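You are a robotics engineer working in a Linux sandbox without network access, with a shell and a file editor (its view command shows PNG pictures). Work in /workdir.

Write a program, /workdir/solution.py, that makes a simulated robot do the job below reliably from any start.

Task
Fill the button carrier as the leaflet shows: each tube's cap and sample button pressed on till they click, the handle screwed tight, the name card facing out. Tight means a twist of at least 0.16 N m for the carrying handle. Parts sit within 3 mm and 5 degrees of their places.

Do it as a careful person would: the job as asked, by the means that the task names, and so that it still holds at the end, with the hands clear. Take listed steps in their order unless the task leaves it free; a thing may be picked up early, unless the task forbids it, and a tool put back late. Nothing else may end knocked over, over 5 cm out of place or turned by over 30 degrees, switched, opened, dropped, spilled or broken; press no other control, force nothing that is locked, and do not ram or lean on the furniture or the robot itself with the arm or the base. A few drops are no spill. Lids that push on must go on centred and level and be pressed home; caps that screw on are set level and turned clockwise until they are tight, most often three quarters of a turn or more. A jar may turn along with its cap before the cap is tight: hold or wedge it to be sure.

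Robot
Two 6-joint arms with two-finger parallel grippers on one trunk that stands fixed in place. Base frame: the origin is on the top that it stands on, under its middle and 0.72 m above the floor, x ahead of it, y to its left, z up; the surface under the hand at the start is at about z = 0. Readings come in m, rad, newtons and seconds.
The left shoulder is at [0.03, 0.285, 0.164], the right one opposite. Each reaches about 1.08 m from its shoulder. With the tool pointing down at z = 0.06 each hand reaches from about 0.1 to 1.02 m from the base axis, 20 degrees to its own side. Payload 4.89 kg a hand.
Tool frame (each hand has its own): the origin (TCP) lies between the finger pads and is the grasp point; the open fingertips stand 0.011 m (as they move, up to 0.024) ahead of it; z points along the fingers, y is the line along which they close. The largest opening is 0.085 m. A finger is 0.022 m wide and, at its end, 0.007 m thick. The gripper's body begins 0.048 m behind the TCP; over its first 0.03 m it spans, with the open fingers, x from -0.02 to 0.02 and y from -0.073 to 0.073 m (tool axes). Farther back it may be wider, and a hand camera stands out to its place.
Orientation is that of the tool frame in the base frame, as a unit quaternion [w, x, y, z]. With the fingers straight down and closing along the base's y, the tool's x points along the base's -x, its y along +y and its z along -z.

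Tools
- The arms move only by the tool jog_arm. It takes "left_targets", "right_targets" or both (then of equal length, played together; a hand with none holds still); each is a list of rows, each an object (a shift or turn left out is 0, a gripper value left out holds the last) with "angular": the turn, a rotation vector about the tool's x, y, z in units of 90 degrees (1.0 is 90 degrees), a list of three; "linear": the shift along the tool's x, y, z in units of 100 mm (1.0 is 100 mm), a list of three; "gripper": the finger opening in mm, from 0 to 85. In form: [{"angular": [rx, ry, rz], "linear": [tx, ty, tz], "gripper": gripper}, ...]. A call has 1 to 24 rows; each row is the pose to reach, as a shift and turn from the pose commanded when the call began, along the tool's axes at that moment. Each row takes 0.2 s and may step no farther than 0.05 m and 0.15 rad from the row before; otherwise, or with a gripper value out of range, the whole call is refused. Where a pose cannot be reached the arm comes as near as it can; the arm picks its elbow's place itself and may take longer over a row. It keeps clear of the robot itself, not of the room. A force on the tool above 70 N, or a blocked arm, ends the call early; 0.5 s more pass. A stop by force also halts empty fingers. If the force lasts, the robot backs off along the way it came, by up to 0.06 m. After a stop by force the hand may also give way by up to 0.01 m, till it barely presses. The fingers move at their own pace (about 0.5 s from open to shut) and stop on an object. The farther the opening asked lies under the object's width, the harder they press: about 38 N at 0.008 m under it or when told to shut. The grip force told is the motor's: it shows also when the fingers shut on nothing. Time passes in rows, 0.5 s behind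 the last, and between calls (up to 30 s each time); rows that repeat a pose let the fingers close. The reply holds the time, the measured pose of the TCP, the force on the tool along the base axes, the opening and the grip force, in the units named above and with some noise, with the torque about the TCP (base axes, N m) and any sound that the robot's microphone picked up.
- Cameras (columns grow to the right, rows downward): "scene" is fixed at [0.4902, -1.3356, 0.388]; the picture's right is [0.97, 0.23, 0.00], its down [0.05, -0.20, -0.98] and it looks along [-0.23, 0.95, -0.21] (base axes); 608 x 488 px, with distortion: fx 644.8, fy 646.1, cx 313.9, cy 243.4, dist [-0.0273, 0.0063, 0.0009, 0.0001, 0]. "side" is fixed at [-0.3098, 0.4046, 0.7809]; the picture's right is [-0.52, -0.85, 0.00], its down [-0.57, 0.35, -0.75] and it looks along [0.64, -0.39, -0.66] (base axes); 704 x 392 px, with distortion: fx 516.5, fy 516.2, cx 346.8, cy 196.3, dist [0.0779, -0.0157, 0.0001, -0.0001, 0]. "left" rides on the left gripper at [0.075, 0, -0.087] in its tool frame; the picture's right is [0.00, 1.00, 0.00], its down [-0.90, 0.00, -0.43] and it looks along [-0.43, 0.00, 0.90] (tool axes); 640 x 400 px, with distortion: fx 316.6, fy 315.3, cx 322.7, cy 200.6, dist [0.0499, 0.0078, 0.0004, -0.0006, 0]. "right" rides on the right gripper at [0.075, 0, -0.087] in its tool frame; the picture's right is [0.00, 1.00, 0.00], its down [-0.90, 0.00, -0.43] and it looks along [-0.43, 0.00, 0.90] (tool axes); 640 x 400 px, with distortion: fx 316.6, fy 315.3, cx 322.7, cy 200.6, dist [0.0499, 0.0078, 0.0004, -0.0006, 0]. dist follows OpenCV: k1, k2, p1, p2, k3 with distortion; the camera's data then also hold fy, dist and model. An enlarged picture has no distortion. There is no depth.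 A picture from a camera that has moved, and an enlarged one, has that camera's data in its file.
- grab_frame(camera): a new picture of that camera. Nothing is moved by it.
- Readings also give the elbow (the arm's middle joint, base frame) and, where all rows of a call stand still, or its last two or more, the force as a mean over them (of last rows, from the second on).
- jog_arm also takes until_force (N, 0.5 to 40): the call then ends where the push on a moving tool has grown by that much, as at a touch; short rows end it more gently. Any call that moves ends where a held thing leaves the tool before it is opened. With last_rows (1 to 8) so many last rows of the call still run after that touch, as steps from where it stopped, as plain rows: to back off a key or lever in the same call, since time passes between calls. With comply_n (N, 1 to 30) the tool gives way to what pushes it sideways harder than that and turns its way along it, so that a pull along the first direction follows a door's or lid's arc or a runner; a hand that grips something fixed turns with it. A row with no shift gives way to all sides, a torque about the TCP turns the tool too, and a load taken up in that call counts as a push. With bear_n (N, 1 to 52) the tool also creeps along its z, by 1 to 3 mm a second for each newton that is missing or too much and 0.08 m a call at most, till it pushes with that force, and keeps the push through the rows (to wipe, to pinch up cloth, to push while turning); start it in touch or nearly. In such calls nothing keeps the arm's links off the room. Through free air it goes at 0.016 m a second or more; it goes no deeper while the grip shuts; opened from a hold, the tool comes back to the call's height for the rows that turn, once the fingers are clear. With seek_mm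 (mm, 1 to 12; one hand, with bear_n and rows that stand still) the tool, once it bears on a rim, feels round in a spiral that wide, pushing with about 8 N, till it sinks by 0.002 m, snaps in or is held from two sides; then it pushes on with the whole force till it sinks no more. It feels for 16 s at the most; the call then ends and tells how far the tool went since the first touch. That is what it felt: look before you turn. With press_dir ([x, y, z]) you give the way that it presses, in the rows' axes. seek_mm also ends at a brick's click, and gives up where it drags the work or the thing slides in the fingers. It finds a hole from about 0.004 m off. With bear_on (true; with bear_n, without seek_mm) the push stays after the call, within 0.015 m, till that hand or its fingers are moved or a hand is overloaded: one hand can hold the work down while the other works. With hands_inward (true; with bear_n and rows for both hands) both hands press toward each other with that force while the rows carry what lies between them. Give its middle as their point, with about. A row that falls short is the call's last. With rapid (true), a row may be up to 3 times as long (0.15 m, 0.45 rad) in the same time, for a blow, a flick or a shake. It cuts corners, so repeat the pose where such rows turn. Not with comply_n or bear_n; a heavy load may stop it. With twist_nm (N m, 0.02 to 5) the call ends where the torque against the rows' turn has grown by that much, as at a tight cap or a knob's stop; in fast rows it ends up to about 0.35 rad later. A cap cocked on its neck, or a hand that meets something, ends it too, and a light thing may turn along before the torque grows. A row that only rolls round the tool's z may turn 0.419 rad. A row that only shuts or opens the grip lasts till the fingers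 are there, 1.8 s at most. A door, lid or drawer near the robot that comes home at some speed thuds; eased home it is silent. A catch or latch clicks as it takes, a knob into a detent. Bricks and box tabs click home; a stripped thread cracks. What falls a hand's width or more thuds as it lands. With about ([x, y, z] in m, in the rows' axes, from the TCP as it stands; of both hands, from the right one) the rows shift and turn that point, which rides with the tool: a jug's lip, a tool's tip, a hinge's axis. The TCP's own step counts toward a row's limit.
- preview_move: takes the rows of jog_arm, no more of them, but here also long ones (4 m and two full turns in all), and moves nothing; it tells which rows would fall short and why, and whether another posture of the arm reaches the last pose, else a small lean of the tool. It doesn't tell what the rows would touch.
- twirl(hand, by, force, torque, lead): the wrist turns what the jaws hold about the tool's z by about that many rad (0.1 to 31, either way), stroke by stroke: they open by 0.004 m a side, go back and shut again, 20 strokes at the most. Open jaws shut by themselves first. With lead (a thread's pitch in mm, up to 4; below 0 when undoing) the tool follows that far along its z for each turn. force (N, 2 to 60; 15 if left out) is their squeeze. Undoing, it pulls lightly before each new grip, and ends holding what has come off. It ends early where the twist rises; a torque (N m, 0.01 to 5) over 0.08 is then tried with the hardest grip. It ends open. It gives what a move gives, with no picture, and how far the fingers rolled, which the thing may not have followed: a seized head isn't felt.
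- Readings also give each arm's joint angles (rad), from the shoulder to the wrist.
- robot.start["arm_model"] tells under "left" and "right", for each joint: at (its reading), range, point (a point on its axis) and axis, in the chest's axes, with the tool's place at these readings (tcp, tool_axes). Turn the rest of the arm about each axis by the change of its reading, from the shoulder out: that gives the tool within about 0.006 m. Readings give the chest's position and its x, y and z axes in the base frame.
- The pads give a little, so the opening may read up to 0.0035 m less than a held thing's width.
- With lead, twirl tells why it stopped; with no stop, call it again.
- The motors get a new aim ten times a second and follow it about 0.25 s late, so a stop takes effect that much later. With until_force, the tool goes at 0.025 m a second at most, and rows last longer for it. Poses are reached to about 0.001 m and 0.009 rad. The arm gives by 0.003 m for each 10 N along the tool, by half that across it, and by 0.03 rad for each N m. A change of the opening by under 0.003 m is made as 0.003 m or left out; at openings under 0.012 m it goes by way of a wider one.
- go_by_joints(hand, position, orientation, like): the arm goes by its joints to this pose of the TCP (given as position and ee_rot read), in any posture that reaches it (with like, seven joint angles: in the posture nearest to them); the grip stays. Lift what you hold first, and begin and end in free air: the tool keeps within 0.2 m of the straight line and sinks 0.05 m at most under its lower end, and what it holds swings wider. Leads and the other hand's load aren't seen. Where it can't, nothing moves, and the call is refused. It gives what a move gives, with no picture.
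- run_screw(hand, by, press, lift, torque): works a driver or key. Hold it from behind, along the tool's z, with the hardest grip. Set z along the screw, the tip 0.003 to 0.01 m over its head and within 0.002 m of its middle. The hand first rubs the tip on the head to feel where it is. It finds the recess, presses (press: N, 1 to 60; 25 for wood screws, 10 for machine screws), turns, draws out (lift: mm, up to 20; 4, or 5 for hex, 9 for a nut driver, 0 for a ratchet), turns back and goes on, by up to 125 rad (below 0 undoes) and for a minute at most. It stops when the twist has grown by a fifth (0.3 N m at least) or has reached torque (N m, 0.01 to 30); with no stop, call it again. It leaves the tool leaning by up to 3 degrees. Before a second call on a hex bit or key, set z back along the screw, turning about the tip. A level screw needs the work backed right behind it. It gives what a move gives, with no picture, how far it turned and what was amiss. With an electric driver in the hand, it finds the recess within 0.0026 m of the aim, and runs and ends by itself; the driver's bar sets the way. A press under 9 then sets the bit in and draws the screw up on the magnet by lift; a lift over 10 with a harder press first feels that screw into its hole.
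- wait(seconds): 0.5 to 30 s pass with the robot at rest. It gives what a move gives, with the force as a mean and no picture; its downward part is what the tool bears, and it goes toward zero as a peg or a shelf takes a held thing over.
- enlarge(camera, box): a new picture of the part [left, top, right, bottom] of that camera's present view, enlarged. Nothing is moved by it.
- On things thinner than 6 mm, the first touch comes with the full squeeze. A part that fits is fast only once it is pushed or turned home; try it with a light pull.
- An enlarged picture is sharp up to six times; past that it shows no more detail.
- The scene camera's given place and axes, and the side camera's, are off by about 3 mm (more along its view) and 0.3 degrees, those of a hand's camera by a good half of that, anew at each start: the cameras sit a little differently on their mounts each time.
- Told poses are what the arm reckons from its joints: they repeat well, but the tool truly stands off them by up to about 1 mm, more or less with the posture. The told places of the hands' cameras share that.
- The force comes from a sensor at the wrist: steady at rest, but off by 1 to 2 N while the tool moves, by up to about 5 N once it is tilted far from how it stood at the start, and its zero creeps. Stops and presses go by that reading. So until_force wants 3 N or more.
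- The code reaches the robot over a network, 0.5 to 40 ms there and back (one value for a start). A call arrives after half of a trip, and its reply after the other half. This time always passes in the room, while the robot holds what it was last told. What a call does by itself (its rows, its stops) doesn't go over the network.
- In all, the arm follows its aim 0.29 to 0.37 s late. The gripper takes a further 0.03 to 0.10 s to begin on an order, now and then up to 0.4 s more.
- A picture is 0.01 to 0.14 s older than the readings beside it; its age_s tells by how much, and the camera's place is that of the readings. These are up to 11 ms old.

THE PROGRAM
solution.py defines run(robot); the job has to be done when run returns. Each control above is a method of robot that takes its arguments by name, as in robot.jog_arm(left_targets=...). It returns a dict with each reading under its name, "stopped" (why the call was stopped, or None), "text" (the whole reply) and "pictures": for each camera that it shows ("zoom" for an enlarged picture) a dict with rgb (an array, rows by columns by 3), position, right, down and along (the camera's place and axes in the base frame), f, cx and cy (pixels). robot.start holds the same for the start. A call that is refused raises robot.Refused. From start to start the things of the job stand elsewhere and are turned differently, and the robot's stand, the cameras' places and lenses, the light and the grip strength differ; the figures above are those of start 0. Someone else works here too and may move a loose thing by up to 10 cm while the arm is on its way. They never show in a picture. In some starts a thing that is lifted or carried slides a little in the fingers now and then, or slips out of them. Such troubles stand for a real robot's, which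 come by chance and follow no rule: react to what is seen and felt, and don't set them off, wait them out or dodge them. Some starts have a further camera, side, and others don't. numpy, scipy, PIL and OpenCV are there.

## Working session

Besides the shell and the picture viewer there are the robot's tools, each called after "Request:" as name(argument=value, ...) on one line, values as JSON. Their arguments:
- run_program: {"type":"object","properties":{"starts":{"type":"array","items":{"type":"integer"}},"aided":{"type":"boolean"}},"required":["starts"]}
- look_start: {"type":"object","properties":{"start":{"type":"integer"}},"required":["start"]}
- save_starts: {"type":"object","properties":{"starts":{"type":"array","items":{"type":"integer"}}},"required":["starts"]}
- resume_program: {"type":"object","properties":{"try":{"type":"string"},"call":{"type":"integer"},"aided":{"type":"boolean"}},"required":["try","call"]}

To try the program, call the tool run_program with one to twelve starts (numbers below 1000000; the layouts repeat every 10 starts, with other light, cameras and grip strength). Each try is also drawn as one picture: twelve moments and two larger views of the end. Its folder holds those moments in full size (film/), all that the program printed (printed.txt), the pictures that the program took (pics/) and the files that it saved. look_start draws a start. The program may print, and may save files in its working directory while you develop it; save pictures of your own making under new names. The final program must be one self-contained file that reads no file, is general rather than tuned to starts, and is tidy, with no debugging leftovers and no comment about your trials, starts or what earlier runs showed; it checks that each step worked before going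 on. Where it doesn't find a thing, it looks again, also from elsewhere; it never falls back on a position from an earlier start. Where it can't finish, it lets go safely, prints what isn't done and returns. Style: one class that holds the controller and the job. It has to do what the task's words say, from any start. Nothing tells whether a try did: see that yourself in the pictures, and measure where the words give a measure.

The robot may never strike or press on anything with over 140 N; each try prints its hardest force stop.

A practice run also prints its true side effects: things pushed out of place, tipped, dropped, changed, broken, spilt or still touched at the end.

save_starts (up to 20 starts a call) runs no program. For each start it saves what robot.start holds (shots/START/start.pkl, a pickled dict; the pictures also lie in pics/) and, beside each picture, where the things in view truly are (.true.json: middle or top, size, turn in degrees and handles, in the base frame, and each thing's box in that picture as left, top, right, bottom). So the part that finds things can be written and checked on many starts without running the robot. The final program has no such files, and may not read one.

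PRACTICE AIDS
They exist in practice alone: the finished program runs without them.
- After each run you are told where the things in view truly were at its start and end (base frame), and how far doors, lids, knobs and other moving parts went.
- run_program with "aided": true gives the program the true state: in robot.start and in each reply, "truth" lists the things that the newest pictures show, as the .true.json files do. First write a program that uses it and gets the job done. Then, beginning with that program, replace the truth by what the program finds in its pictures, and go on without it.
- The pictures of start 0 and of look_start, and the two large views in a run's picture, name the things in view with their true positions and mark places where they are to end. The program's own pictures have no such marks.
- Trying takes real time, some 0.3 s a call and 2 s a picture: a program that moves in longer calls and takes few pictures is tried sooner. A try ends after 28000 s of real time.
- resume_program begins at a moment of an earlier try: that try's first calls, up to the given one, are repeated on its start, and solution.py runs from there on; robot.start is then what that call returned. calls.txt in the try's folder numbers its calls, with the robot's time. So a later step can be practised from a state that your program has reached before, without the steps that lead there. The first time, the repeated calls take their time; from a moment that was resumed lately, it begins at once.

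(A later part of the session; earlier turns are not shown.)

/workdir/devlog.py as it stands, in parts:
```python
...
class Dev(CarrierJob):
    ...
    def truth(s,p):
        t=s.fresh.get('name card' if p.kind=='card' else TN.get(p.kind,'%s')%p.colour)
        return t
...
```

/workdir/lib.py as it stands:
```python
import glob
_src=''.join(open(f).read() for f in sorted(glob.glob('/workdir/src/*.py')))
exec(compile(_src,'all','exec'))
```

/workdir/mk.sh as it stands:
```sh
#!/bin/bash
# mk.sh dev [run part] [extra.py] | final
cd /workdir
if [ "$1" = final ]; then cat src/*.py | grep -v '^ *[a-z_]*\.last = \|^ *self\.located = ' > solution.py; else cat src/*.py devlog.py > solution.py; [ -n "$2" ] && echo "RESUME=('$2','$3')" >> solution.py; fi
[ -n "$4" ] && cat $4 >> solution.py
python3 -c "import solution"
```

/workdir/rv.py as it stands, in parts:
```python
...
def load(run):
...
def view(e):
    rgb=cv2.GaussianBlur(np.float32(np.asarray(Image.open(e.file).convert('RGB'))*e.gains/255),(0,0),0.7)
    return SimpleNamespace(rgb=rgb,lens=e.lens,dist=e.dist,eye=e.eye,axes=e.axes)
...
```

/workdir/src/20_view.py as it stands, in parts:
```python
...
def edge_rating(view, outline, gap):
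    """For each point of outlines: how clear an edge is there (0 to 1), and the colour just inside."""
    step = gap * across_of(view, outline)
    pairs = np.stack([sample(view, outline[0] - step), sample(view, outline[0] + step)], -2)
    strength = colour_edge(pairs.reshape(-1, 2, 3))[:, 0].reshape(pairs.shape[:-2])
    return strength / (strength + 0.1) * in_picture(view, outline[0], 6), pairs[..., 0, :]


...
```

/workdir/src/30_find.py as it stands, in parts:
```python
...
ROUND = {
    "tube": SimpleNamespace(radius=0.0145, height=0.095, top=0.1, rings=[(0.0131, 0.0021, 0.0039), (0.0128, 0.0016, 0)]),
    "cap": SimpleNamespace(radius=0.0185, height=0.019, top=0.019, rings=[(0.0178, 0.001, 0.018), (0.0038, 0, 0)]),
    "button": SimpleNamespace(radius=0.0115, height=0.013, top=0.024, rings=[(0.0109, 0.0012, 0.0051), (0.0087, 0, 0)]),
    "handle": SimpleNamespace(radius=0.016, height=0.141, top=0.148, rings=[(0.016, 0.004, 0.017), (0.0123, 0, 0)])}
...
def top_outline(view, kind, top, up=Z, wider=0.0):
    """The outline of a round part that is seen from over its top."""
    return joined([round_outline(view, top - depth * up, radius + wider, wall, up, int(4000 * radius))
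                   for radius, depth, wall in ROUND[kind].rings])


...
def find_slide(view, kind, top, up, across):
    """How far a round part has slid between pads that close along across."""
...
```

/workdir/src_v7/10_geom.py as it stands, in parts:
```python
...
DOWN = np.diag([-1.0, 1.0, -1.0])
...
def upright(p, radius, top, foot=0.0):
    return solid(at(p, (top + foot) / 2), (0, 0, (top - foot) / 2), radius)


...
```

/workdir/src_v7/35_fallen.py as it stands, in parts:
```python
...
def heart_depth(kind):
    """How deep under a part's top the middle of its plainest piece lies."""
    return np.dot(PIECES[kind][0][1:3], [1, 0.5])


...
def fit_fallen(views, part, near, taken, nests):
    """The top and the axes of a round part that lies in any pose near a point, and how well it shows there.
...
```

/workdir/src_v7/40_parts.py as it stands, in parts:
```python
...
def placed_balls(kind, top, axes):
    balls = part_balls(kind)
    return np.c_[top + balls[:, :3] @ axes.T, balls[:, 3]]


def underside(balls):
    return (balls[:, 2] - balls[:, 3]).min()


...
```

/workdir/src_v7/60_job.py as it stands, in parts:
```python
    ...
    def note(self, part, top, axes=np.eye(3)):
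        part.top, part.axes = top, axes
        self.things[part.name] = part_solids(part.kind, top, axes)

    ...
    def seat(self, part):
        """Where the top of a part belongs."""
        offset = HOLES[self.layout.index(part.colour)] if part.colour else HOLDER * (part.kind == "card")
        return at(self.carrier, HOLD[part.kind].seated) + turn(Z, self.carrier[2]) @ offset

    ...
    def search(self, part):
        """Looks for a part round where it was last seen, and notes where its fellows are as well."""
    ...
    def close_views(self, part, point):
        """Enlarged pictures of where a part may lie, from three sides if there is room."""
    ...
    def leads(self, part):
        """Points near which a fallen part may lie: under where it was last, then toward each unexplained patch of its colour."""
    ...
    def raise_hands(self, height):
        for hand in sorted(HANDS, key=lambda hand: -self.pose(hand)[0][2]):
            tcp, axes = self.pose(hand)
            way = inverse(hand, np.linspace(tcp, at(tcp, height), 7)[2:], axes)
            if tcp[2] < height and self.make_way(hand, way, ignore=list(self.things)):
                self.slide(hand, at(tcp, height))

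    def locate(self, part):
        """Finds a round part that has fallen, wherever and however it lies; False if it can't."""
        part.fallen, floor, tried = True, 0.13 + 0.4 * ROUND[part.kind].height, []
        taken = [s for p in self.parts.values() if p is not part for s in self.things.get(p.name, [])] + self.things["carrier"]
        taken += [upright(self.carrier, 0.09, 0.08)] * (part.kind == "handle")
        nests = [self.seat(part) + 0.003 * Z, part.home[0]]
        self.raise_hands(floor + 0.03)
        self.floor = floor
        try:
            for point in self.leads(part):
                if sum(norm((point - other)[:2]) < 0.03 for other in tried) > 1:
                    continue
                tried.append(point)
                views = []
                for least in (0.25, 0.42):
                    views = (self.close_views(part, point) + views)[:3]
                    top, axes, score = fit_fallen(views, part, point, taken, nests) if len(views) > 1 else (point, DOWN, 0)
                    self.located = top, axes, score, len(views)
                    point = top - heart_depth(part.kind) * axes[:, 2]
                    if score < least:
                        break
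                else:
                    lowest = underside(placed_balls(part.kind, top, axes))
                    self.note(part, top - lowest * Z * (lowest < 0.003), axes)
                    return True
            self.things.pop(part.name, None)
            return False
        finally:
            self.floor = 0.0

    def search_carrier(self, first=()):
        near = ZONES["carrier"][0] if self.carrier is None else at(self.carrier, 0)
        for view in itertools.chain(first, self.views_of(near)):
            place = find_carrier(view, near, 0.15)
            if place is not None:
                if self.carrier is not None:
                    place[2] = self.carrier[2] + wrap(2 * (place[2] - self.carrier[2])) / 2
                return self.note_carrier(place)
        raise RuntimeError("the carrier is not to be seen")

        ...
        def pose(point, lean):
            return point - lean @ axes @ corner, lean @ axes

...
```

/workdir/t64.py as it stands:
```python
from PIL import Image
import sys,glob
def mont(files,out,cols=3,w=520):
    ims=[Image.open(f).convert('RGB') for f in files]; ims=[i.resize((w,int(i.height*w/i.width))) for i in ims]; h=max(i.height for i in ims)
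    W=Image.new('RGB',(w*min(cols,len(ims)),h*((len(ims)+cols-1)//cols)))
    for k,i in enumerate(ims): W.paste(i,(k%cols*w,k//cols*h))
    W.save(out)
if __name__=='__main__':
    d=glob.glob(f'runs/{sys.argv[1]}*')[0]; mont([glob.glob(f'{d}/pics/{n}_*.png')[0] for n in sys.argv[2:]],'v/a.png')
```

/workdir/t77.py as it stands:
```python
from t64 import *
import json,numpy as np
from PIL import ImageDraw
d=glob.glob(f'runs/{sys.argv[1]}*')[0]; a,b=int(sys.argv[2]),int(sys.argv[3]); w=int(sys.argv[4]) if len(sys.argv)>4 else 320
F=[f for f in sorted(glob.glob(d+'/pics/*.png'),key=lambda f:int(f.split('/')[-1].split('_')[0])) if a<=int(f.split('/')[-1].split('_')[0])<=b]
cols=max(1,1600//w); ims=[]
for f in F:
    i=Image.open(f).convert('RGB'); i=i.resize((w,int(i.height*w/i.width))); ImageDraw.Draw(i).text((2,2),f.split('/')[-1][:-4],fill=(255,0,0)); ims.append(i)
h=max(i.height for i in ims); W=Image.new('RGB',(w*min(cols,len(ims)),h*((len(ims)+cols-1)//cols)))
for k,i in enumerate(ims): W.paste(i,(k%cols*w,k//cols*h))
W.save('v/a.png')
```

View /workdir/v/b.png

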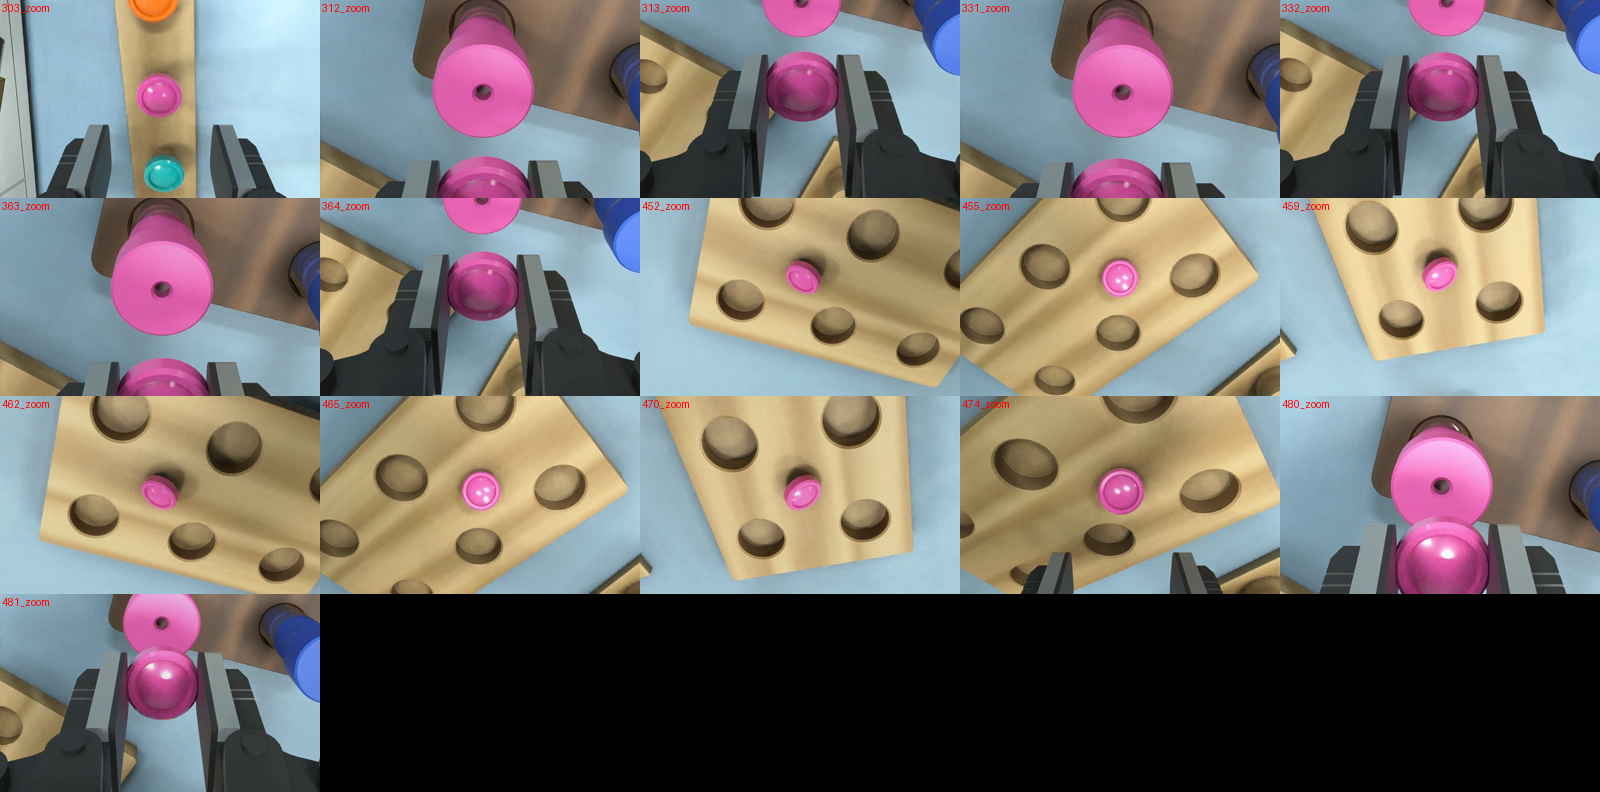

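View /workdir/v/a.png

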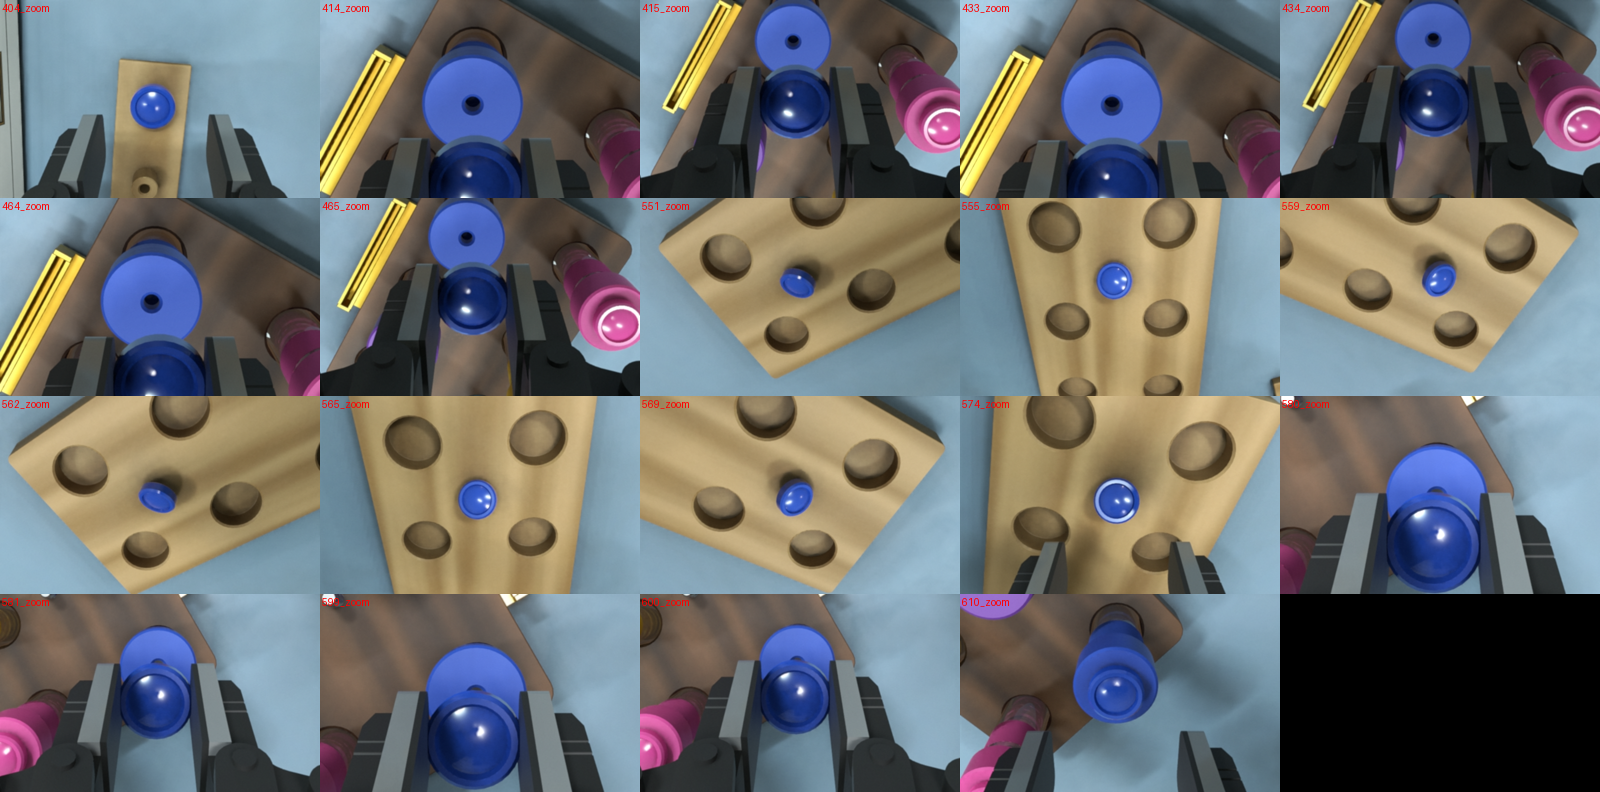

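```bash
cd /workdir; cat x_way.py; echo ------; cat x.py; echo -----; ls runs | sed 's/_start.*//' | uniq -c | tr '\n' ' '; grep -l "sank\|tilt" runs/*/printed.txt | head -30
```

```text
def follow(s,hand,poses,opening=None,**o):
    if not s.held[hand] or len(poses)<30: return CarrierJob.follow(s,hand,poses,opening,**o)
    for first in range(0,len(poses),22):
        for t,ax in poses[first:first+22]: s.log('row',t)
        s.jog(hand,poses[first:first+22]); s.log(s.state['text'][:600]); s.snap(hand)
        s.log('END',s.pose(hand)[0],s.force(hand),s.off(s.held[hand].part,*s.held_pose(hand)),loud=True)
    raise SystemError('enough')
Dev.follow=follow
_r=run_
def run_(robot):
    try: _r(robot)
    except SystemError: pass
------
_do=Dev.do
def do(s):
    for p in s.parts.values():
        if p.home: s.note_stand(p)
    p=s.parts['button','purple']; p.fallen=True
    s.search(p); _do(s)
Dev.do=do
STOP_AFTER='purple button'
_fit=Dev.fit
def fit(s,p):
    if p.name=='purple button': _fit(s,p)
Dev.fit=fit
-----
      1 002       1 003       1 004       1 005       1 006       2 007      10 008       1 009       1 010       1 011       1 012       1 013       1 014       1 015       1 016       1 017       1 018       1 019       1 020       1 021       5 022       1 023       1 024      10 025       6 026       3 027       3 028       2 029       2 030       1 031      10 032       1 033       1 034       1 035       1 036       1 037       1 038       1 039       1 040       1 041      10 042       1 043      10 044      10 045 runs/002_start7/printed.txt
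runs/009_start20/printed.txt
runs/010_start20/printed.txt
runs/011_start20/printed.txt
runs/013_start20/printed.txt
runs/014_start20/printed.txt
runs/021_start30/printed.txt
runs/022_start31/printed.txt
runs/022_start34/printed.txt
runs/025_start40/printed.txt
runs/025_start41/printed.txt
runs/025_start44/printed.txt
runs/025_start45/printed.txt
runs/025_start49/printed.txt
runs/026_start40/printed.txt
runs/026_start43/printed.txt
runs/026_start44/printed.txt
runs/026_start45/printed.txt
runs/026_start46/printed.txt
runs/026_start47/printed.txt
runs/029_start30/printed.txt
runs/029_start31/printed.txt
runs/030_start30/printed.txt
runs/030_start31/printed.txt
runs/031_start31/printed.txt
runs/043_start68/printed.txt
```

```bash
cd /workdir; python3 - <<'E'
import re
p='src/60_job.py'; s=open(p).read()
old=s[s.index("    def locate(self, part):"):s.index("    def search_carrier(")]
new='''    def sightings(self, part):
        """For one lead after another: how well a fallen round part shows near it, and in what pose."""
        taken = [s for p in self.parts.values() if p is not part for s in self.things.get(p.name, [])] + self.things["carrier"]
        taken += [upright(self.carrier, 0.09, 0.08)] * (part.kind == "handle")
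        nests, tried = [self.seat(part) + 0.003 * Z, part.home[0]], []
        for point in self.leads(part):
            if sum(norm((point - other)[:2]) < 0.03 for other in tried) > 1:
                continue
            tried.append(point)
            views = []
            for _ in range(2):
                views = (self.close_views(part, point) + views)[:3]
                top, axes, score = fit_fallen(views, part, point, taken, nests) if len(views) > 1 else (point, DOWN, 0)
                self.located = top, axes, score, len(views)
                point = top - heart_depth(part.kind) * axes[:, 2]
                if score < 0.25:
                    break
            yield score, top, axes

    def locate(self, part):
        """Finds a round part that has fallen, wherever and however it lies; False if it can't."""
        part.fallen, floor, found = True, 0.13 + 0.4 * ROUND[part.kind].height, []
        self.raise_hands(floor + 0.03)
        self.floor = floor
        try:
            for sighting in self.sightings(part):
                found.append(sighting)
                if sighting[0] > 0.42:
                    break
        finally:
            self.floor = 0.0
        score, top, axes = max(found, key=lambda sighting: sighting[0])
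        if score < 0.3:
            self.things.pop(part.name, None)
            return False
        lowest = underside(placed_balls(part.kind, top, axes))
        self.note(part, top - lowest * Z * (lowest < 0.003), axes)
        return True

'''
s=s.replace(old,new); open(p,'w').write(s)
E
./mk.sh dev; cat lg.sh
```

```text
#!/bin/bash
# condensed log: lg.sh RUN_START
grep -v "fingers [0-9]\|heard.*snap\|twirl" /workdir/runs/$1*/log.txt | awk '/FIT/{if(t)printf "%s",b; b=""; t=0} /TROUBLE|MOVED|STOP|SHORT|None None|search [^c]|search cap/{t=1} {b=b $0 "\n"} END{if(t)printf "%s",b}' | sed 's/truth-exp //; s/ yaw [-0-9]*//; s/  */ /g' | cut -c1-130 | awk '/ lower /{n++; if(n>2) next} !/ lower /{n=0} {print}'
```

Request:
run_program(starts=[82,83,85], aided=true)

```text
start 82: the program ran to its end; ended at 1063 s after 443 calls; force stops 0; side effects: none; picture: runs/046_start82/film.png
truly, at the start (base frame, m): pink button tube middle [0.331, 0.257, 0.053], turned -64.0 degrees; yellow button tube middle [0.424, 0.227, 0.053], turned -64.0 degrees; teal button tube middle [0.361, 0.196, 0.053], turned -64.0 degrees; blue button tube middle [0.363, 0.349, 0.053], turned -64.0 degrees; purple button tube middle [0.301, 0.318, 0.053], turned -64.0 degrees; orange button tube middle [0.393, 0.288, 0.053], turned -64.0 degrees; name card middle [0.044, 0.242, 0.033], turned -97.0 degrees; pink cap middle [0.221, -0.299, 0.01], turned -175.0 degrees; pink sample button middle [0.33, -0.227, 0.018], turned -176.0 degrees; yellow cap middle [0.07, -0.309, 0.01], turned 158.0 degrees; yellow sample button middle [0.337, -0.326, 0.018], turned -176.0 degrees; teal cap middle [0.094, -0.201, 0.01], turned -143.0 degrees; teal sample button middle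 [0.326, -0.177, 0.018], turned -176.0 degrees; blue cap middle [0.241, -0.239, 0.01], turned -167.0 degrees; blue sample button middle [0.34, -0.376, 0.018], turned -176.0 degrees; purple cap middle [0.139, -0.303, 0.01], turned 176.0 degrees
truly, at the end (base frame, m): pink button tube middle [0.252, 0.042, 0.056], turned -109.0 degrees; yellow button tube middle [0.252, -0.025, 0.056], turned -108.0 degrees; teal button tube middle [0.252, -0.093, 0.056], turned -109.0 degrees; blue button tube middle [0.168, 0.042, 0.056], turned -124.0 degrees; purple button tube middle [0.168, -0.026, 0.056], turned -125.0 degrees; orange button tube middle [0.168, -0.093, 0.056], turned -124.0 degrees; name card middle [0.127, -0.026, 0.034], turned -90.0 degrees; pink cap middle [0.252, 0.042, 0.101], turned -145.0 degrees; pink sample button middle [0.252, 0.042, 0.111], turned -159.0 degrees; yellow cap middle [0.252, -0.025, 0.101], turned -63.0 degrees; yellow sample button middle [0.252, -0.025, 0.111], turned -159.0 degrees; teal cap middle [0.252, -0.093, 0.101], turned -128.0 degrees; teal sample button middle [0.252, -0.093, 0.111], turned -178.0 degrees; blue cap middle [0.168, 0.042, 0.101], turned -152.0 degrees; blue sample button middle [0.168, 0.042, 0.111], turned -175.0 degrees; purple cap middle [0.168, -0.026, 0.101], turned -169.0 degrees
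[1003|417]   twist 0.275
[1063|442] END []

start 83: the program ran to its end; ended at 1155 s after 458 calls; force stops 0; side effects: none; picture: runs/046_start83/film.png
truly, at the start (base frame, m): pink button tube middle [0.294, 0.259, 0.053], turned -108.0 degrees; yellow button tube middle [0.339, 0.172, 0.053], turned -108.0 degrees; teal button tube middle [0.273, 0.194, 0.053], turned -108.0 degrees; blue button tube middle [0.381, 0.302, 0.053], turned -108.0 degrees; purple button tube middle [0.315, 0.323, 0.053], turned -108.0 degrees; orange button tube middle [0.36, 0.237, 0.053], turned -108.0 degrees; name card middle [0.168, 0.355, 0.033], turned -97.0 degrees; pink cap middle [0.228, -0.3, 0.01], turned 153.0 degrees; pink sample button middle [0.314, -0.329, 0.018], turned -177.0 degrees; yellow cap middle [0.164, -0.369, 0.01], turned 153.0 degrees; yellow sample button middle [0.32, -0.428, 0.018], turned -177.0 degrees; teal cap middle [0.218, -0.175, 0.01], turned -177.0 degrees; teal sample button middle [0.311, -0.279, 0.018], turned -177.0 degrees; blue cap middle [0.05, -0.219, 0.01], turned -177.0 degrees; blue sample button middle [0.322, -0.478, 0.018], turned -177.0 degrees; purple cap middle [0.225, -0.391, 0.01], turned -177.0 degrees
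truly, at the end (base frame, m): pink button tube middle [0.252, 0.043, 0.056], turned -153.0 degrees; yellow button tube middle [0.252, -0.026, 0.056], turned -138.0 degrees; teal button tube middle [0.252, -0.094, 0.056], turned -138.0 degrees; blue button tube middle [0.168, 0.043, 0.056], turned -168.0 degrees; purple button tube middle [0.168, -0.026, 0.056], turned -108.0 degrees; orange button tube middle [0.168, -0.093, 0.056], turned -110.0 degrees; name card middle [0.127, -0.026, 0.034], turned -90.0 degrees; pink cap middle [0.252, 0.043, 0.101], turned 168.0 degrees; pink sample button middle [0.252, 0.043, 0.111], turned -163.0 degrees; yellow cap middle [0.252, -0.026, 0.101], turned 92.0 degrees; yellow sample button middle [0.252, -0.026, 0.111], turned -156.0 degrees; teal cap middle [0.252, -0.094, 0.101], turned -177.0 degrees; teal sample button middle [0.252, -0.094, 0.111], turned -175.0 degrees; blue cap middle [0.168, 0.043, 0.101], turned -148.0 degrees; blue sample button middle [0.168, 0.043, 0.111], turned -71.0 degrees; purple cap middle [0.168, -0.026, 0.101], turned -162.0 degrees
[1086|429]   twist 0.255
[1155|457] END []

start 85: the program ran to its end; ended at 1738 s after 833 calls; force stops 0; side effects: none; picture: runs/046_start85/film.png
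truly, at the start (base frame, m): pink button tube middle [0.276, 0.249, 0.053], turned -58.0 degrees; yellow button tube middle [0.371, 0.229, 0.053], turned -58.0 degrees; teal button tube middle [0.312, 0.191, 0.053], turned -58.0 degrees; blue button tube middle [0.299, 0.344, 0.053], turned -58.0 degrees; purple button tube middle [0.24, 0.307, 0.053], turned -58.0 degrees; orange button tube middle [0.335, 0.286, 0.053], turned -58.0 degrees; name card middle [0.097, 0.234, 0.033], turned -128.0 degrees; pink cap middle [0.213, -0.302, 0.01], turned 178.0 degrees; pink sample button middle [0.309, -0.35, 0.018], turned 175.0 degrees; yellow cap middle [0.023, -0.301, 0.01], turned -175.0 degrees; yellow sample button middle [0.3, -0.45, 0.018], turned 175.0 degrees; teal cap middle [0.332, -0.115, 0.01], turned 162.0 degrees; teal sample button middle [0.313, -0.3, 0.018], turned 175.0 degrees; blue cap middle [0.079, -0.315, 0.01], turned 175.0 degrees; blue sample button middle [0.296, -0.5, 0.018], turned 175.0 degrees; purple cap middle [0.149, -0.322, 0.01], turned -179.0 degrees
truly, at the end (base frame, m): pink button tube middle [0.252, 0.043, 0.056], turned -88.0 degrees; yellow button tube middle [0.252, -0.025, 0.056], turned -101.0 degrees; teal button tube middle [0.251, -0.093, 0.056], turned -84.0 degrees; blue button tube middle [0.168, 0.042, 0.056], turned -134.0 degrees; purple button tube middle [0.168, -0.026, 0.056], turned -118.0 degrees; orange button tube middle [0.168, -0.093, 0.056], turned -119.0 degrees; name card middle [0.127, -0.024, 0.034], turned -90.0 degrees; pink cap middle [0.252, 0.043, 0.101], turned -164.0 degrees; pink sample button middle [0.252, 0.043, 0.111], turned -176.0 degrees; yellow cap middle [0.252, -0.025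, 0.101], turned -54.0 degrees; yellow sample button middle [0.252, -0.025, 0.111], turned 59.0 degrees; teal cap middle [0.251, -0.093, 0.101], turned 162.0 degrees; teal sample button middle [0.251, -0.093, 0.111], turned 172.0 degrees; blue cap middle [0.168, 0.042, 0.101], turned -34.0 degrees; blue sample button middle [0.168, 0.042, 0.111], turned -19.0 degrees; purple cap middle [0.168, -0.026, 0.101], turned -165.0 degrees
Trying again: the blue button doesn't go in
Trying again: the blue button doesn't go in
[1674|806]   twist 0.285
[1738|832] END []
```

```bash
cd /workdir; ./lg.sh 046_start85 | head -70; echo; grep -A14 "FIT card" runs/046_start82/log.txt | cut -c1-190; grep -h "  hold" runs/046_start8[23]/log.txt | awk '{print}' | grep -v "no truth" | cut -c1-170 | head -60 | awk 'NR%3==0'
```

```text
[251|112] FIT pink cap
[251|112] plan left True cost 0.5042 tilt 0 (0.0 0.0 6.9) 0.2
[255|115] spot None [0.6176 1.135] None
[255|115] search pink cap (210.7 -303.2 19.0) False
[262|118] found (221.5 -216.3 19.0) tilt 0 [(0.5 0.3 0.3) tilt 0]
[262|118] plan left True cost 0.4503 tilt 0 (0.0 0.0 6.9) 0.2
[265|120] spot (0.7 -0.9 0.0) [0.9118 3.874] [(-0.2 1.1 0.3) tilt 0]
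[284|126] seat (252.8 42.5 110.0) (-0.5 -0.6 0.0) [0.7619 3.397]
[284|127] hold 0.0367 25.8 moved (0.2 0.0 -0.0) 3.432 True 0 [(-0.7 -0.1 -0.2) tilt 0]
[290|129] lower 1 (0.1 -0.2 1.0) (-0.40 0.20 2.00) True
[294|133] seated (-0.9 -0.1 1.0) [0.8333 5.064] [(-0.5 0.1 0.3) tilt 0]
[769|375] FIT blue button
[769|375] plan left True cost 1.708 tilt 12 (3.6 0.0 15.8) 1.2
[781|379] spot (2.0 2.7 0.0) [0.716 2.501] [(0.3 0.1 0.3) tilt 0]
[809|387] seat (168.5 42.4 117.2) (-0.9 -1.1 0.0) [0.6471 3.317]
[809|388] hold 0.0228 24.9 moved (1.0 0.9 -2.3) 1.943 True 0 [(0.3 0.3 0.8) tilt 0]
[814|390] lower 5.624 (0.4 -0.2 5.6) (0.50 -0.10 3.00) True
[818|393] lower 7.586 (1.1 0.0 7.6) (0.50 0.00 1.80) True
[832|405] seat (168.4 42.3 117.2) (-1.0 -1.2 0.0) [0.6961 3.668]
[832|406] hold 0.0228 25.1 moved (-0.2 -0.3 -0.1) 1.773 True 0 [(-0.2 -0.8 -2.3) tilt 0]
[837|408] lower 5.615 (0.3 -0.7 5.6) (0.50 0.10 3.20) True
[840|411] lower 7.492 (0.3 -0.8 7.5) (0.70 0.00 2.50) True
[869|435] seat (168.6 42.5 117.2) (-0.8 -1.1 0.0) [0.6667 3.411]
[869|436] hold 0.0228 25.2 moved (0.2 0.3 0.1) 1.734 True 0 [(0.3 -0.8 -1.5) tilt 0]
[874|438] lower 5.512 (-0.2 -0.1 5.5) (0.90 0.20 2.20) True
[878|441] lower 5.612 (0.7 0.2 5.6) (1.10 0.00 2.10) True
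[966|512] TROUBLE the blue button doesn't go in
[973|515] lower 0.417 (0.6 -0.5 0.4) (0.80 0.30 3.80) True
[976|517] search blue button (323.8 235.6 34.2) True
[1002|527] located (323.9 232.6 28.9) [0.7421 3]
[1033|537] located (323.9 232.5 28.8) [0.7338 3]
[1033|537] found (323.9 232.5 28.8) tilt 32 [(-0.8 1.4 0.5) tilt 32]
[1033|537] plan left True cost 1.722 tilt 24 (7.1 0.0 16.3) 1.2
[1050|541] spot (-0.7 -0.3 0.0) [0.6765 0.3771] [(-0.0 1.7 0.5) tilt 32]
[1068|548] seat (168.4 41.9 117.2) (-1.0 -1.7 0.0) [0.451 2.881]
[1068|549] hold 0.0228 24.6 moved (0.9 -0.6 -3.4) 1.88 True 0 [(0.8 1.3 0.1) tilt 2]
[1073|551] lower 6.939 (0.3 -0.3 6.9) (0.00 -0.80 1.00) True
[1076|554] lower 6.994 (-0.0 -0.3 7.0) (0.00 -0.40 1.30) True
[1092|567] seat None None [0.4216 2.698]
[1103|570] carrier (209.3 -26.3 0.7)
[1108|573] seat (167.9 41.2 117.2) (0.7 -0.5 0.0) [0.4804 2.556]
[1108|574] hold 0.0228 26 moved (0.0 0.3 0.6) 1.774 True 0 [(0.5 1.0 -3.7) tilt 2]
[1113|576] lower 6.385 (0.3 -0.3 6.4) (-0.10 -0.80 1.20) True
[1116|579] lower 6.561 (-0.0 -0.6 6.6) (0.00 -0.90 1.00) True
[1146|603] seat None None [0.4216 2.83]
[1149|605] carrier (209.0 -25.7 -0.9)
[1153|607] seat None None [0.4412 2.824]
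[1153|608] hold 0.0232 24.7 moved (0.4 0.3 -0.9) 1.775 True 0 [(0.1 1.3 -1.8) tilt 4]
[1158|610] lower 7.37 (0.2 -0.0 7.4) (0.10 -0.60 1.20) True
[1161|613] lower 7.471 (0.5 -0.3 7.5) (0.50 -0.70 1.30) True
[1251|684] TROUBLE the blue button doesn't go in
[1257|687] lower 1.689 (0.6 -0.2 1.7) (0.30 0.50 1.70) True
[1261|689] search blue button (322.5 235.9 31.6) True
[1288|699] located (321.1 237.2 29.0) [0.7323 3]
[1318|709] located (320.9 237.5 29.4) [0.6765 3]
[1318|709] found (320.9 237.5 29.4) tilt 32 [(-0.2 0.2 -0.1) tilt 33]
[1318|709] plan left True cost 1.492 tilt 12 (3.6 0.0 15.8) 0.8
[1333|713] spot (0.5 0.3 0.0) [0.7609 0.384] [(-0.7 -0.1 -0.1) tilt 33]
[1351|719] seat (168.4 41.8 117.2) (1.4 -0.5 0.0) [0.5882 3.527]
[1351|720] hold 0.0223 25.7 moved (0.7 -0.3 0.2) 1.987 True 0 [(0.3 -0.4 -0.8) tilt 1]
[1356|722] lower 2.971 (-0.5 0.1 3.0) (0.50 0.20 1.70) True
[1363|727] seated (1.5 -0.3 1.0) [0.6667 2.08] [(0.4 -0.0 0.1) tilt 0]

[1005|418] FIT card
[1005|418]   search card (45.0 238.5 58.0) False
[1012|422]   card True (1.3 2.0 0.0) -1 0 1 tip 5.115e-07 [truth-exp (-0.8 0.0 -0.0) tilt 0 yaw -97]
[1012|422]   found (44.8 242.0 58.0) tilt 0 [truth-exp (-0.8 0.0 -0.0) tilt 0 yaw -97]
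[1012|422]   plan right True cost 1.17 tilt 0 (-0.0 -34.0 11.1) 1.2
[1015|423]     fingers 13 13.1 0.1
[1020|425]   spot (0.0 0.0 0.0) [1] [truth-exp (-0.8 0.0 -0.0) tilt 0 yaw -97]
[1026|428]     fingers 0 2 31.7
[1038|431]   seat (126.3 -24.4 59.0) (-0.5 -0.6 0.0) 3.849
[1038|431]   hold 0.002 31.3 moved (0.0 -0.0 -0.0) 2.336 True 0 [truth-exp (0.6 -0.2 0.6) tilt 0 yaw -90]
[1042|433]   lower -0.3562 (-0.2 -0.0 -0.4) (-1.10 0.20 0.50) False
[1049|437]   lower -0.1458 (-0.3 -0.0 -0.1) (-0.80 0.30 1.20) True
[1051|438]     fingers 6 5.9 0
[1053|439]   search card (126.4 -26.0 58.9) True
[1058|441]   card True (0.5 -2.2 0.0) -1 0.13 1 tip -3.902e-06 [truth-exp (0.2 0.7 -0.0) tilt 0 yaw -90]
[110|55]   hold 0.0284 29 moved (-0.0 0.6 -0.0) 2.221 True [0.6133 0.6068 0.07569] [truth-exp (0.2 0.7 -0.3) tilt 0 yaw -109]
[232|107]   hold 0.0288 29.4 moved (-0.2 0.6 -0.0) 2.106 True [0.6265 0.6213 -0.09843] [truth-exp (-0.4 0.4 0.1) tilt 0 yaw -124]
[378|174]   hold 0.0367 29.6 moved (-0.0 0.6 0.0) 2.847 True 0 [truth-exp (-0.4 0.7 0.3) tilt 0 yaw -127]
[557|267]   hold 0.0229 29.2 moved (0.5 0.6 -1.5) 2.219 True 0 [truth-exp (0.9 -0.0 0.5) tilt 0 yaw -161]
[699|334]   hold 0.0229 29.2 moved (0.5 0.3 -0.5) 2.087 True 0 [truth-exp (0.3 -0.9 -0.4) tilt 0 yaw -176]
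[77|37]   hold 0.0288 16.3 moved (-0.3 -0.3 0.5) 2.357 True [0.5916 0.5802 0] [truth-exp (-0.9 -0.3 -0.8) tilt 0 yaw -138]
[207|89]   hold 0.0288 15.8 moved (-0.0 0.9 0.5) 3.083 True [0.5752 0.5694 0.2019] [truth-exp (-0.8 -1.5 0.1) tilt 0 yaw -108]
[365|151]   hold 0.0368 16.2 moved (0.5 -0.6 -1.3) 3.115 True 0 [truth-exp (1.5 -0.7 0.2) tilt 0 yaw 92]
[531|228]   hold 0.0368 16.2 moved (0.2 0.0 -1.5) 2.938 True 0 [truth-exp (-0.0 -1.1 0.2) tilt 0 yaw -162]
[720|318]   hold 0.0228 15.7 moved (1.0 0.0 -1.0) 1.882 True 0 [truth-exp (-0.7 -1.8 -0.0) tilt 0 yaw -177]
```

```bash
cd /workdir; cat > t79.py <<'E'
from rv import *
import sys
TN={'cap':'%s cap','button':'%s sample button'}
C=[]
for d in sorted(glob.glob('runs/04[1-46]_start*')+glob.glob('runs/03[0-2]_start*')+glob.glob('runs/02[56]_start*')):
    if not os.path.exists(d+'/views.pkl'): continue
    try: E=load(os.path.basename(d))
    except Exception as x: print(d,x); continue
    for e in E:
        if e.why=='check_hold' and e.box and e.held and e.held[0].split()[-1] in TN:
            col,kind=e.held[0].split(); t=e.truth.get(TN[kind]%col)
            if t: C.append(SimpleNamespace(run=os.path.basename(d),n=e.n,kind=kind,colour=col,e=SimpleNamespace(file=e.file,gains=e.gains,lens=e.lens,dist=e.dist,eye=e.eye,axes=e.axes),pose=e.pose,top=e.held[1],axes=e.held[2],centre=np.array(t['centre']),tilt=t.get('tilt',0),width=e.width))
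pickle.dump(C,open('bcases.pkl','wb')); print(len(C),sum(c.kind=='button' for c in C))
E
time python3 t79.py
cat > t80.py <<'E'
from rv import *
C=pickle.load(open('bcases.pkl','rb')); H={'cap':0.0093,'button':0.0063}
for kind in H:
    R=[]
    for c in C:
        if c.kind!=kind: continue
        ac=c.pose[1][:,1]; B=np.array([np.cross(ac,Z),ac,Z])
        tr=B@(c.centre-(c.top-H[kind]*c.axes[:,2])); m=B@find_slide(view(c.e),kind,c.top,c.axes[:,2],ac)
        R.append(np.r_[tr*1e3,m*1e3,c.tilt])
        if norm(tr)>0.0027 or c.tilt>3 or abs(m[2]-tr[2])>0.0025: print(kind,c.run,c.n,c.colour,'true',tr*1e3,'meas',m*1e3,'tilt',c.tilt,round(c.width*1e3,1),round(find_slide.last,2))
    R=np.array(R); ok=(norm(R[:,:3],axis=1)<2.7)&(R[:,6]<3)
    print(kind,len(R),ok.sum(),'true mean',R[ok,:3].mean(0),'sd',R[ok,:3].std(0),'meas-true mean',(R[ok,3:6]-R[ok,:3]).mean(0),'sd',(R[ok,3:6]-R[ok,:3]).std(0))
E
time python3 t80.py | cut -c1-150
```

```text
388 170
cap 025_start40 126 pink true [-5.3 -0.2 11.6] meas [-0.   0.9  2. ] tilt 157 35.5 2.16
cap 025_start40 157 pink true [-5.6  0.3 11.4] meas [0.  0.9 3. ] tilt 159 35.5 2.2
cap 026_start44 180 blue true [ 1.1 -0.3  4.9] meas [0.7 0.3 4.5] tilt 0 35.7 3.07
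cap 042_start62 235 blue true [-0.4 -0.5  2.8] meas [-0.2  0.3  2.5] tilt 0 35.7 3.59
cap 044_start79 316 blue true [-0.4 -1.1  0.8] meas [ 1.2 -0.3  1.5] tilt 20 35.7 2.23
cap 218 213 true mean [-0.   0.  -0.1] sd [0.7 0.4 0.4] meas-true mean [-0.   0.1  0.1] sd [0.6 0.5 0.5]
button 032_start57 388 yellow true [ 0.9 -0.6  0.9] meas [-0.2  0.3 -0.5] tilt 32 22.8 1.58
button 032_start59 383 blue true [-0.  -0.6 -0.2] meas [-1.2  0.3  3.5] tilt 4 22.7 1.86
button 046_start85 549 blue true [ 1.5 -0.1  0.1] meas [ 0.5 -0.6  3.5] tilt 2 22.8 1.88
button 046_start85 574 blue true [ 1.2  0.1 -3.7] meas [-0.2  0.3 -0.5] tilt 2 22.8 1.77
button 046_start85 608 blue true [ 1.1  0.5 -1.8] meas [0.  0.3 1. ] tilt 4 23.2 1.77
button 170 165 true mean [ 0.1 -0.   0. ] sd [0.7 0.4 0.5] meas-true mean [-0.5  0.1  0.5] sd [0.6 0.5 0.7]
real	0m4.676s
user	0m1.608s
sys	0m0.659s

real	1m40.794s
user	1m25.738s
sys	0m11.267s
```

```bash
cd /workdir; cat > t81.py <<'E'
from rv import *
C=pickle.load(open('bcases.pkl','rb')); H={'cap':0.0093,'button':0.0063}
slides = np.array(list(itertools.product(np.arange(-8, 9) * 0.00025, np.arange(-3, 4) * 0.0003, np.arange(-32, 13) * 0.0005)))
if not os.path.exists('bscore.pkl'):
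    O=[]
    for c in C:
        ac=c.pose[1][:,1]; B=np.array([np.cross(ac,Z),ac,Z]); v=view(c.e)
        tr=B@(c.centre-(c.top-H[c.kind]*c.axes[:,2]))
        points, outward, tangent = top_outline(v, c.kind, c.top, c.axes[:,2])
        O.append((c.kind,c.run,c.n,c.tilt,tr,edge_rating(v, (points + (slides@B)[:, None], outward, tangent), 0.0003)[0].mean(1)))
    pickle.dump(O,open('bscore.pkl','wb'))
O=pickle.load(open('bscore.pkl','rb'))
for kind in H:
  for px in (0.02,0.04):
    for pz in (0,0.005,0.01,0.02,0.04):
        E=np.array([slides[(s-px*(slides[:,0]/0.001)**2-pz*np.abs(slides[:,2])/0.001).argmax()]-tr for k,run,n,tilt,tr,s in O if k==kind and tilt<5])*1e3
        print(kind,px,pz,'mean',np.round(E.mean(0),2).tolist(),'sd',np.round(E.std(0),2).tolist(),'max',np.abs(E).max(0))
E
time python3 t81.py; grep -h -B0 "  lower" runs/04[46]_start*/log.txt >/dev/null; python3 - <<'E'
import glob,re,numpy as np
L={}
for f in glob.glob('/workdir/runs/04[246]_start*/log.txt'):
    cur=None
    for l in open(f):
        if ' FIT ' in l: cur=l.split()[-1]
        m=re.search(r'  lower (\S+) ',l)
        if m: L.setdefault(cur,[]).append(float(m[1]))
for k,v in L.items():
    h,e=np.histogram(v,np.arange(-3,12.1,0.5)); print(k,len(v),' '.join(f'{a:g}:{b}' for a,b in zip(e,h) if b))
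E
```

```text
cap 0.02 0 mean [-0.03, 0.11, 0.07] sd [0.57, 0.5, 0.52] max [2.2 1.7 1.5]
cap 0.02 0.005 mean [-0.04, 0.11, 0.09] sd [0.58, 0.5, 0.49] max [2.2 1.7 1.3]
cap 0.02 0.01 mean [-0.04, 0.11, 0.08] sd [0.59, 0.51, 0.47] max [2.2 1.7 1.3]
cap 0.02 0.02 mean [-0.04, 0.11, 0.1] sd [0.58, 0.5, 0.44] max [2.2 1.7 1.3]
cap 0.02 0.04 mean [-0.04, 0.11, 0.11] sd [0.61, 0.5, 0.42] max [2.2 1.7 1.2]
cap 0.04 0 mean [-0.02, 0.11, 0.07] sd [0.59, 0.51, 0.49] max [2.2 1.7 1.3]
cap 0.04 0.005 mean [-0.03, 0.11, 0.08] sd [0.59, 0.51, 0.46] max [2.2 1.7 1.3]
cap 0.04 0.01 mean [-0.02, 0.11, 0.07] sd [0.6, 0.51, 0.44] max [2.2 1.7 1.3]
cap 0.04 0.02 mean [-0.03, 0.11, 0.09] sd [0.6, 0.5, 0.43] max [2.2 1.7 1.3]
cap 0.04 0.04 mean [-0.05, 0.11, 0.12] sd [0.61, 0.5, 0.41] max [2.2 1.7 1.2]
button 0.02 0 mean [-0.51, 0.11, 0.54] sd [0.64, 0.5, 0.83] max [2.2 1.4 3.7]
button 0.02 0.005 mean [-0.46, 0.11, 0.44] sd [0.62, 0.51, 0.76] max [2.1 1.4 3.7]
button 0.02 0.01 mean [-0.41, 0.11, 0.34] sd [0.62, 0.51, 0.65] max [2.1 1.4 3.2]
button 0.02 0.02 mean [-0.31, 0.11, 0.2] sd [0.62, 0.51, 0.63] max [2.1 1.4 3.7]
button 0.02 0.04 mean [-0.2, 0.11, 0.03] sd [0.66, 0.5, 0.57] max [2.1 1.4 3.7]
button 0.04 0 mean [-0.37, 0.12, 0.3] sd [0.68, 0.51, 0.87] max [2.  1.4 3.7]
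button 0.04 0.005 mean [-0.34, 0.12, 0.26] sd [0.66, 0.51, 0.74] max [2.  1.4 3.4]
button 0.04 0.01 mean [-0.34, 0.12, 0.25] sd [0.64, 0.51, 0.67] max [2.1 1.4 3.4]
button 0.04 0.02 mean [-0.27, 0.11, 0.15] sd [0.63, 0.51, 0.61] max [2.1 1.4 3.7]
button 0.04 0.04 mean [-0.2, 0.11, 0.05] sd [0.65, 0.51, 0.58] max [2.1 1.4 3.7]
tube 178 -1.5:3 -1:20 -0.5:59 0:57 0.5:9 1:3 2:1 3:1 4.5:1 5:1 8:1
cap 141 0:12 0.5:38 1:54 1.5:20 2:8 4.5:1 6.5:1 7.5:2 10.5:1 11:1
button 231 0:2 1:1 1.5:14 2:28 2.5:32 3:22 3.5:18 4:9 4.5:7 5:8 5.5:21 6:3 6.5:6 7:29 7.5:11 8:1 8.5:16 9:3
handle 56 0:1 1:1 4:1 4.5:6 5:9 5.5:4
card 49 -1:2 -0.5:22 0:12 0.5:2 1.5:2 2:1 2.5:1 3:1 4:1 6.5:1 11.5:2
real	1m32.705s
user	1m22.299s
sys	0m10.883s
```

```bash
cd /workdir; awk '/FIT blue button/{p=1} /TROUBLE/{if(p){print ""; n++}} p&&n<2&&/  lower /{printf "%s ",$3} p&&n<2&&/  hold /{printf "\n"}' runs/046_start85/log.txt; python3 - <<'E'
import pickle,numpy as np,itertools
slides = np.array(list(itertools.product(np.arange(-8, 9) * 0.00025, np.arange(-3, 4) * 0.0003, np.arange(-32, 13) * 0.0005)))
O=pickle.load(open('/workdir/bscore.pkl','rb'))
for kind in ('cap','button'):
  for pz,cap in ((40,0.06),(40,0.1),(40,0.14),(60,0.12),(40,1)):
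    E=np.array([slides[(s-0.02*(slides[:,0]/0.001)**2-np.minimum(pz*np.abs(slides[:,2]),cap)).argmax()]-tr for k,run,n,tilt,tr,s in O if k==kind and tilt<5 and (run,n) not in (('046_start85',574),('046_start85',406),('046_start85',436),('046_start85',608))])*1e3
    print(kind,pz,cap,'mean',np.round(E.mean(0),2).tolist(),'sd',np.round(E.std(0),2).tolist(),'max',np.abs(E).max(0))
E
```

```text
5.624 7.586 5.712 5.813 7.487 
5.615 7.492 5.677 5.497 5.692 7.726 5.692 7.626 7.492 
5.512 5.612 5.686 5.899 5.692 7.531 5.699 7.499 7.299 7.199 6.017 7.186 7.386 7.218 7.186 7.311 7.305 7.005 7.205 7.105 7.179 7.098 7.107 7.298 7.298 
0.417 
6.939 6.994 7.054 6.954 7.047 
6.385 6.561 6.391 7.959 6.564 7.915 8.164 6.659 7.94 
7.37 7.471 8.717 8.989 7.426 8.889 9.026 7.482 8.923 7.492 8.827 8.977 9.332 7.472 8.945 8.944 8.995 8.869 8.965 8.826 8.977 9.046 8.858 8.947 8.946 
cap 40 0.06 mean [-0.05, 0.11, 0.12] sd [0.61, 0.5, 0.41] max [2.16451617 1.69175341 1.19967985]
cap 40 0.1 mean [-0.04, 0.11, 0.12] sd [0.61, 0.5, 0.42] max [2.16451617 1.69175341 1.19967985]
cap 40 0.14 mean [-0.04, 0.11, 0.12] sd [0.61, 0.5, 0.42] max [2.16451617 1.69175341 1.19967985]
cap 60 0.12 mean [-0.05, 0.11, 0.12] sd [0.62, 0.5, 0.4] max [2.16451617 1.69175341 1.19967985]
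cap 40 1 mean [-0.04, 0.11, 0.11] sd [0.61, 0.5, 0.42] max [2.16451617 1.69175341 1.19967985]
button 40 0.06 mean [-0.19, 0.11, -0.0] sd [0.66, 0.51, 0.51] max [2.14041666 1.41368767 3.43434085]
button 40 0.1 mean [-0.18, 0.11, -0.02] sd [0.66, 0.51, 0.44] max [2.14041666 1.41368767 2.09303838]
button 40 0.14 mean [-0.18, 0.11, -0.02] sd [0.66, 0.51, 0.44] max [2.14041666 1.41368767 2.09303838]
button 60 0.12 mean [-0.16, 0.11, -0.06] sd [0.68, 0.51, 0.45] max [2.14041666 1.41368767 2.09303838]
button 40 1 mean [-0.18, 0.11, -0.02] sd [0.66, 0.51, 0.44] max [2.14041666 1.41368767 2.09303838]
```

```bash
cd /workdir; python3 t77.py 045_start82 470 530 400; grep -n "" runs/045_start82/calls.txt | sed -n 418,475p | cut -d: -f2 | tr '\n' ';' | sed 's/ s jog_arm//g'
```

```text
418 1013.5 s enlarge;419 1016.3;420 1021.4;421 1021.5 s enlarge;422 1022.6;423 1025.6;424 1026.9;425 1035.3;426 1038.4;427 1038.5 s grab_frame;428 1040.7;429 1042.8;430 1046.9;431 1048.6;432 1049.7;433 1050.9;434 1052.3;435 1054.2;436 1055.7;437 1057.3;438 1058.4;439 1059.7;440 1061.0;441 1062.2;442 1063.3;443 1064.4;444 1066.1;445 1067.4;446 1068.6;447 1070.5;448 1074.6;449 1076.3;450 1077.3;451 1078.5;452 1079.7;453 1084.0;454 1086.4;455 1088.5;456 1090.2;457 1092.3;458 1096.3;459 1096.3 s enlarge;460 1099.1;461 1099.1 s enlarge;462 1105.0;463 1106.2;464 1106.3 s enlarge;465 1111.6;466 1116.7;467 1118.3;468 1118.4 s enlarge;469 1123.7;470 1128.0;471 1128.0 s enlarge;472 1133.4;473 1136.1;474 1136.1 s enlarge;475 1139.6;
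```

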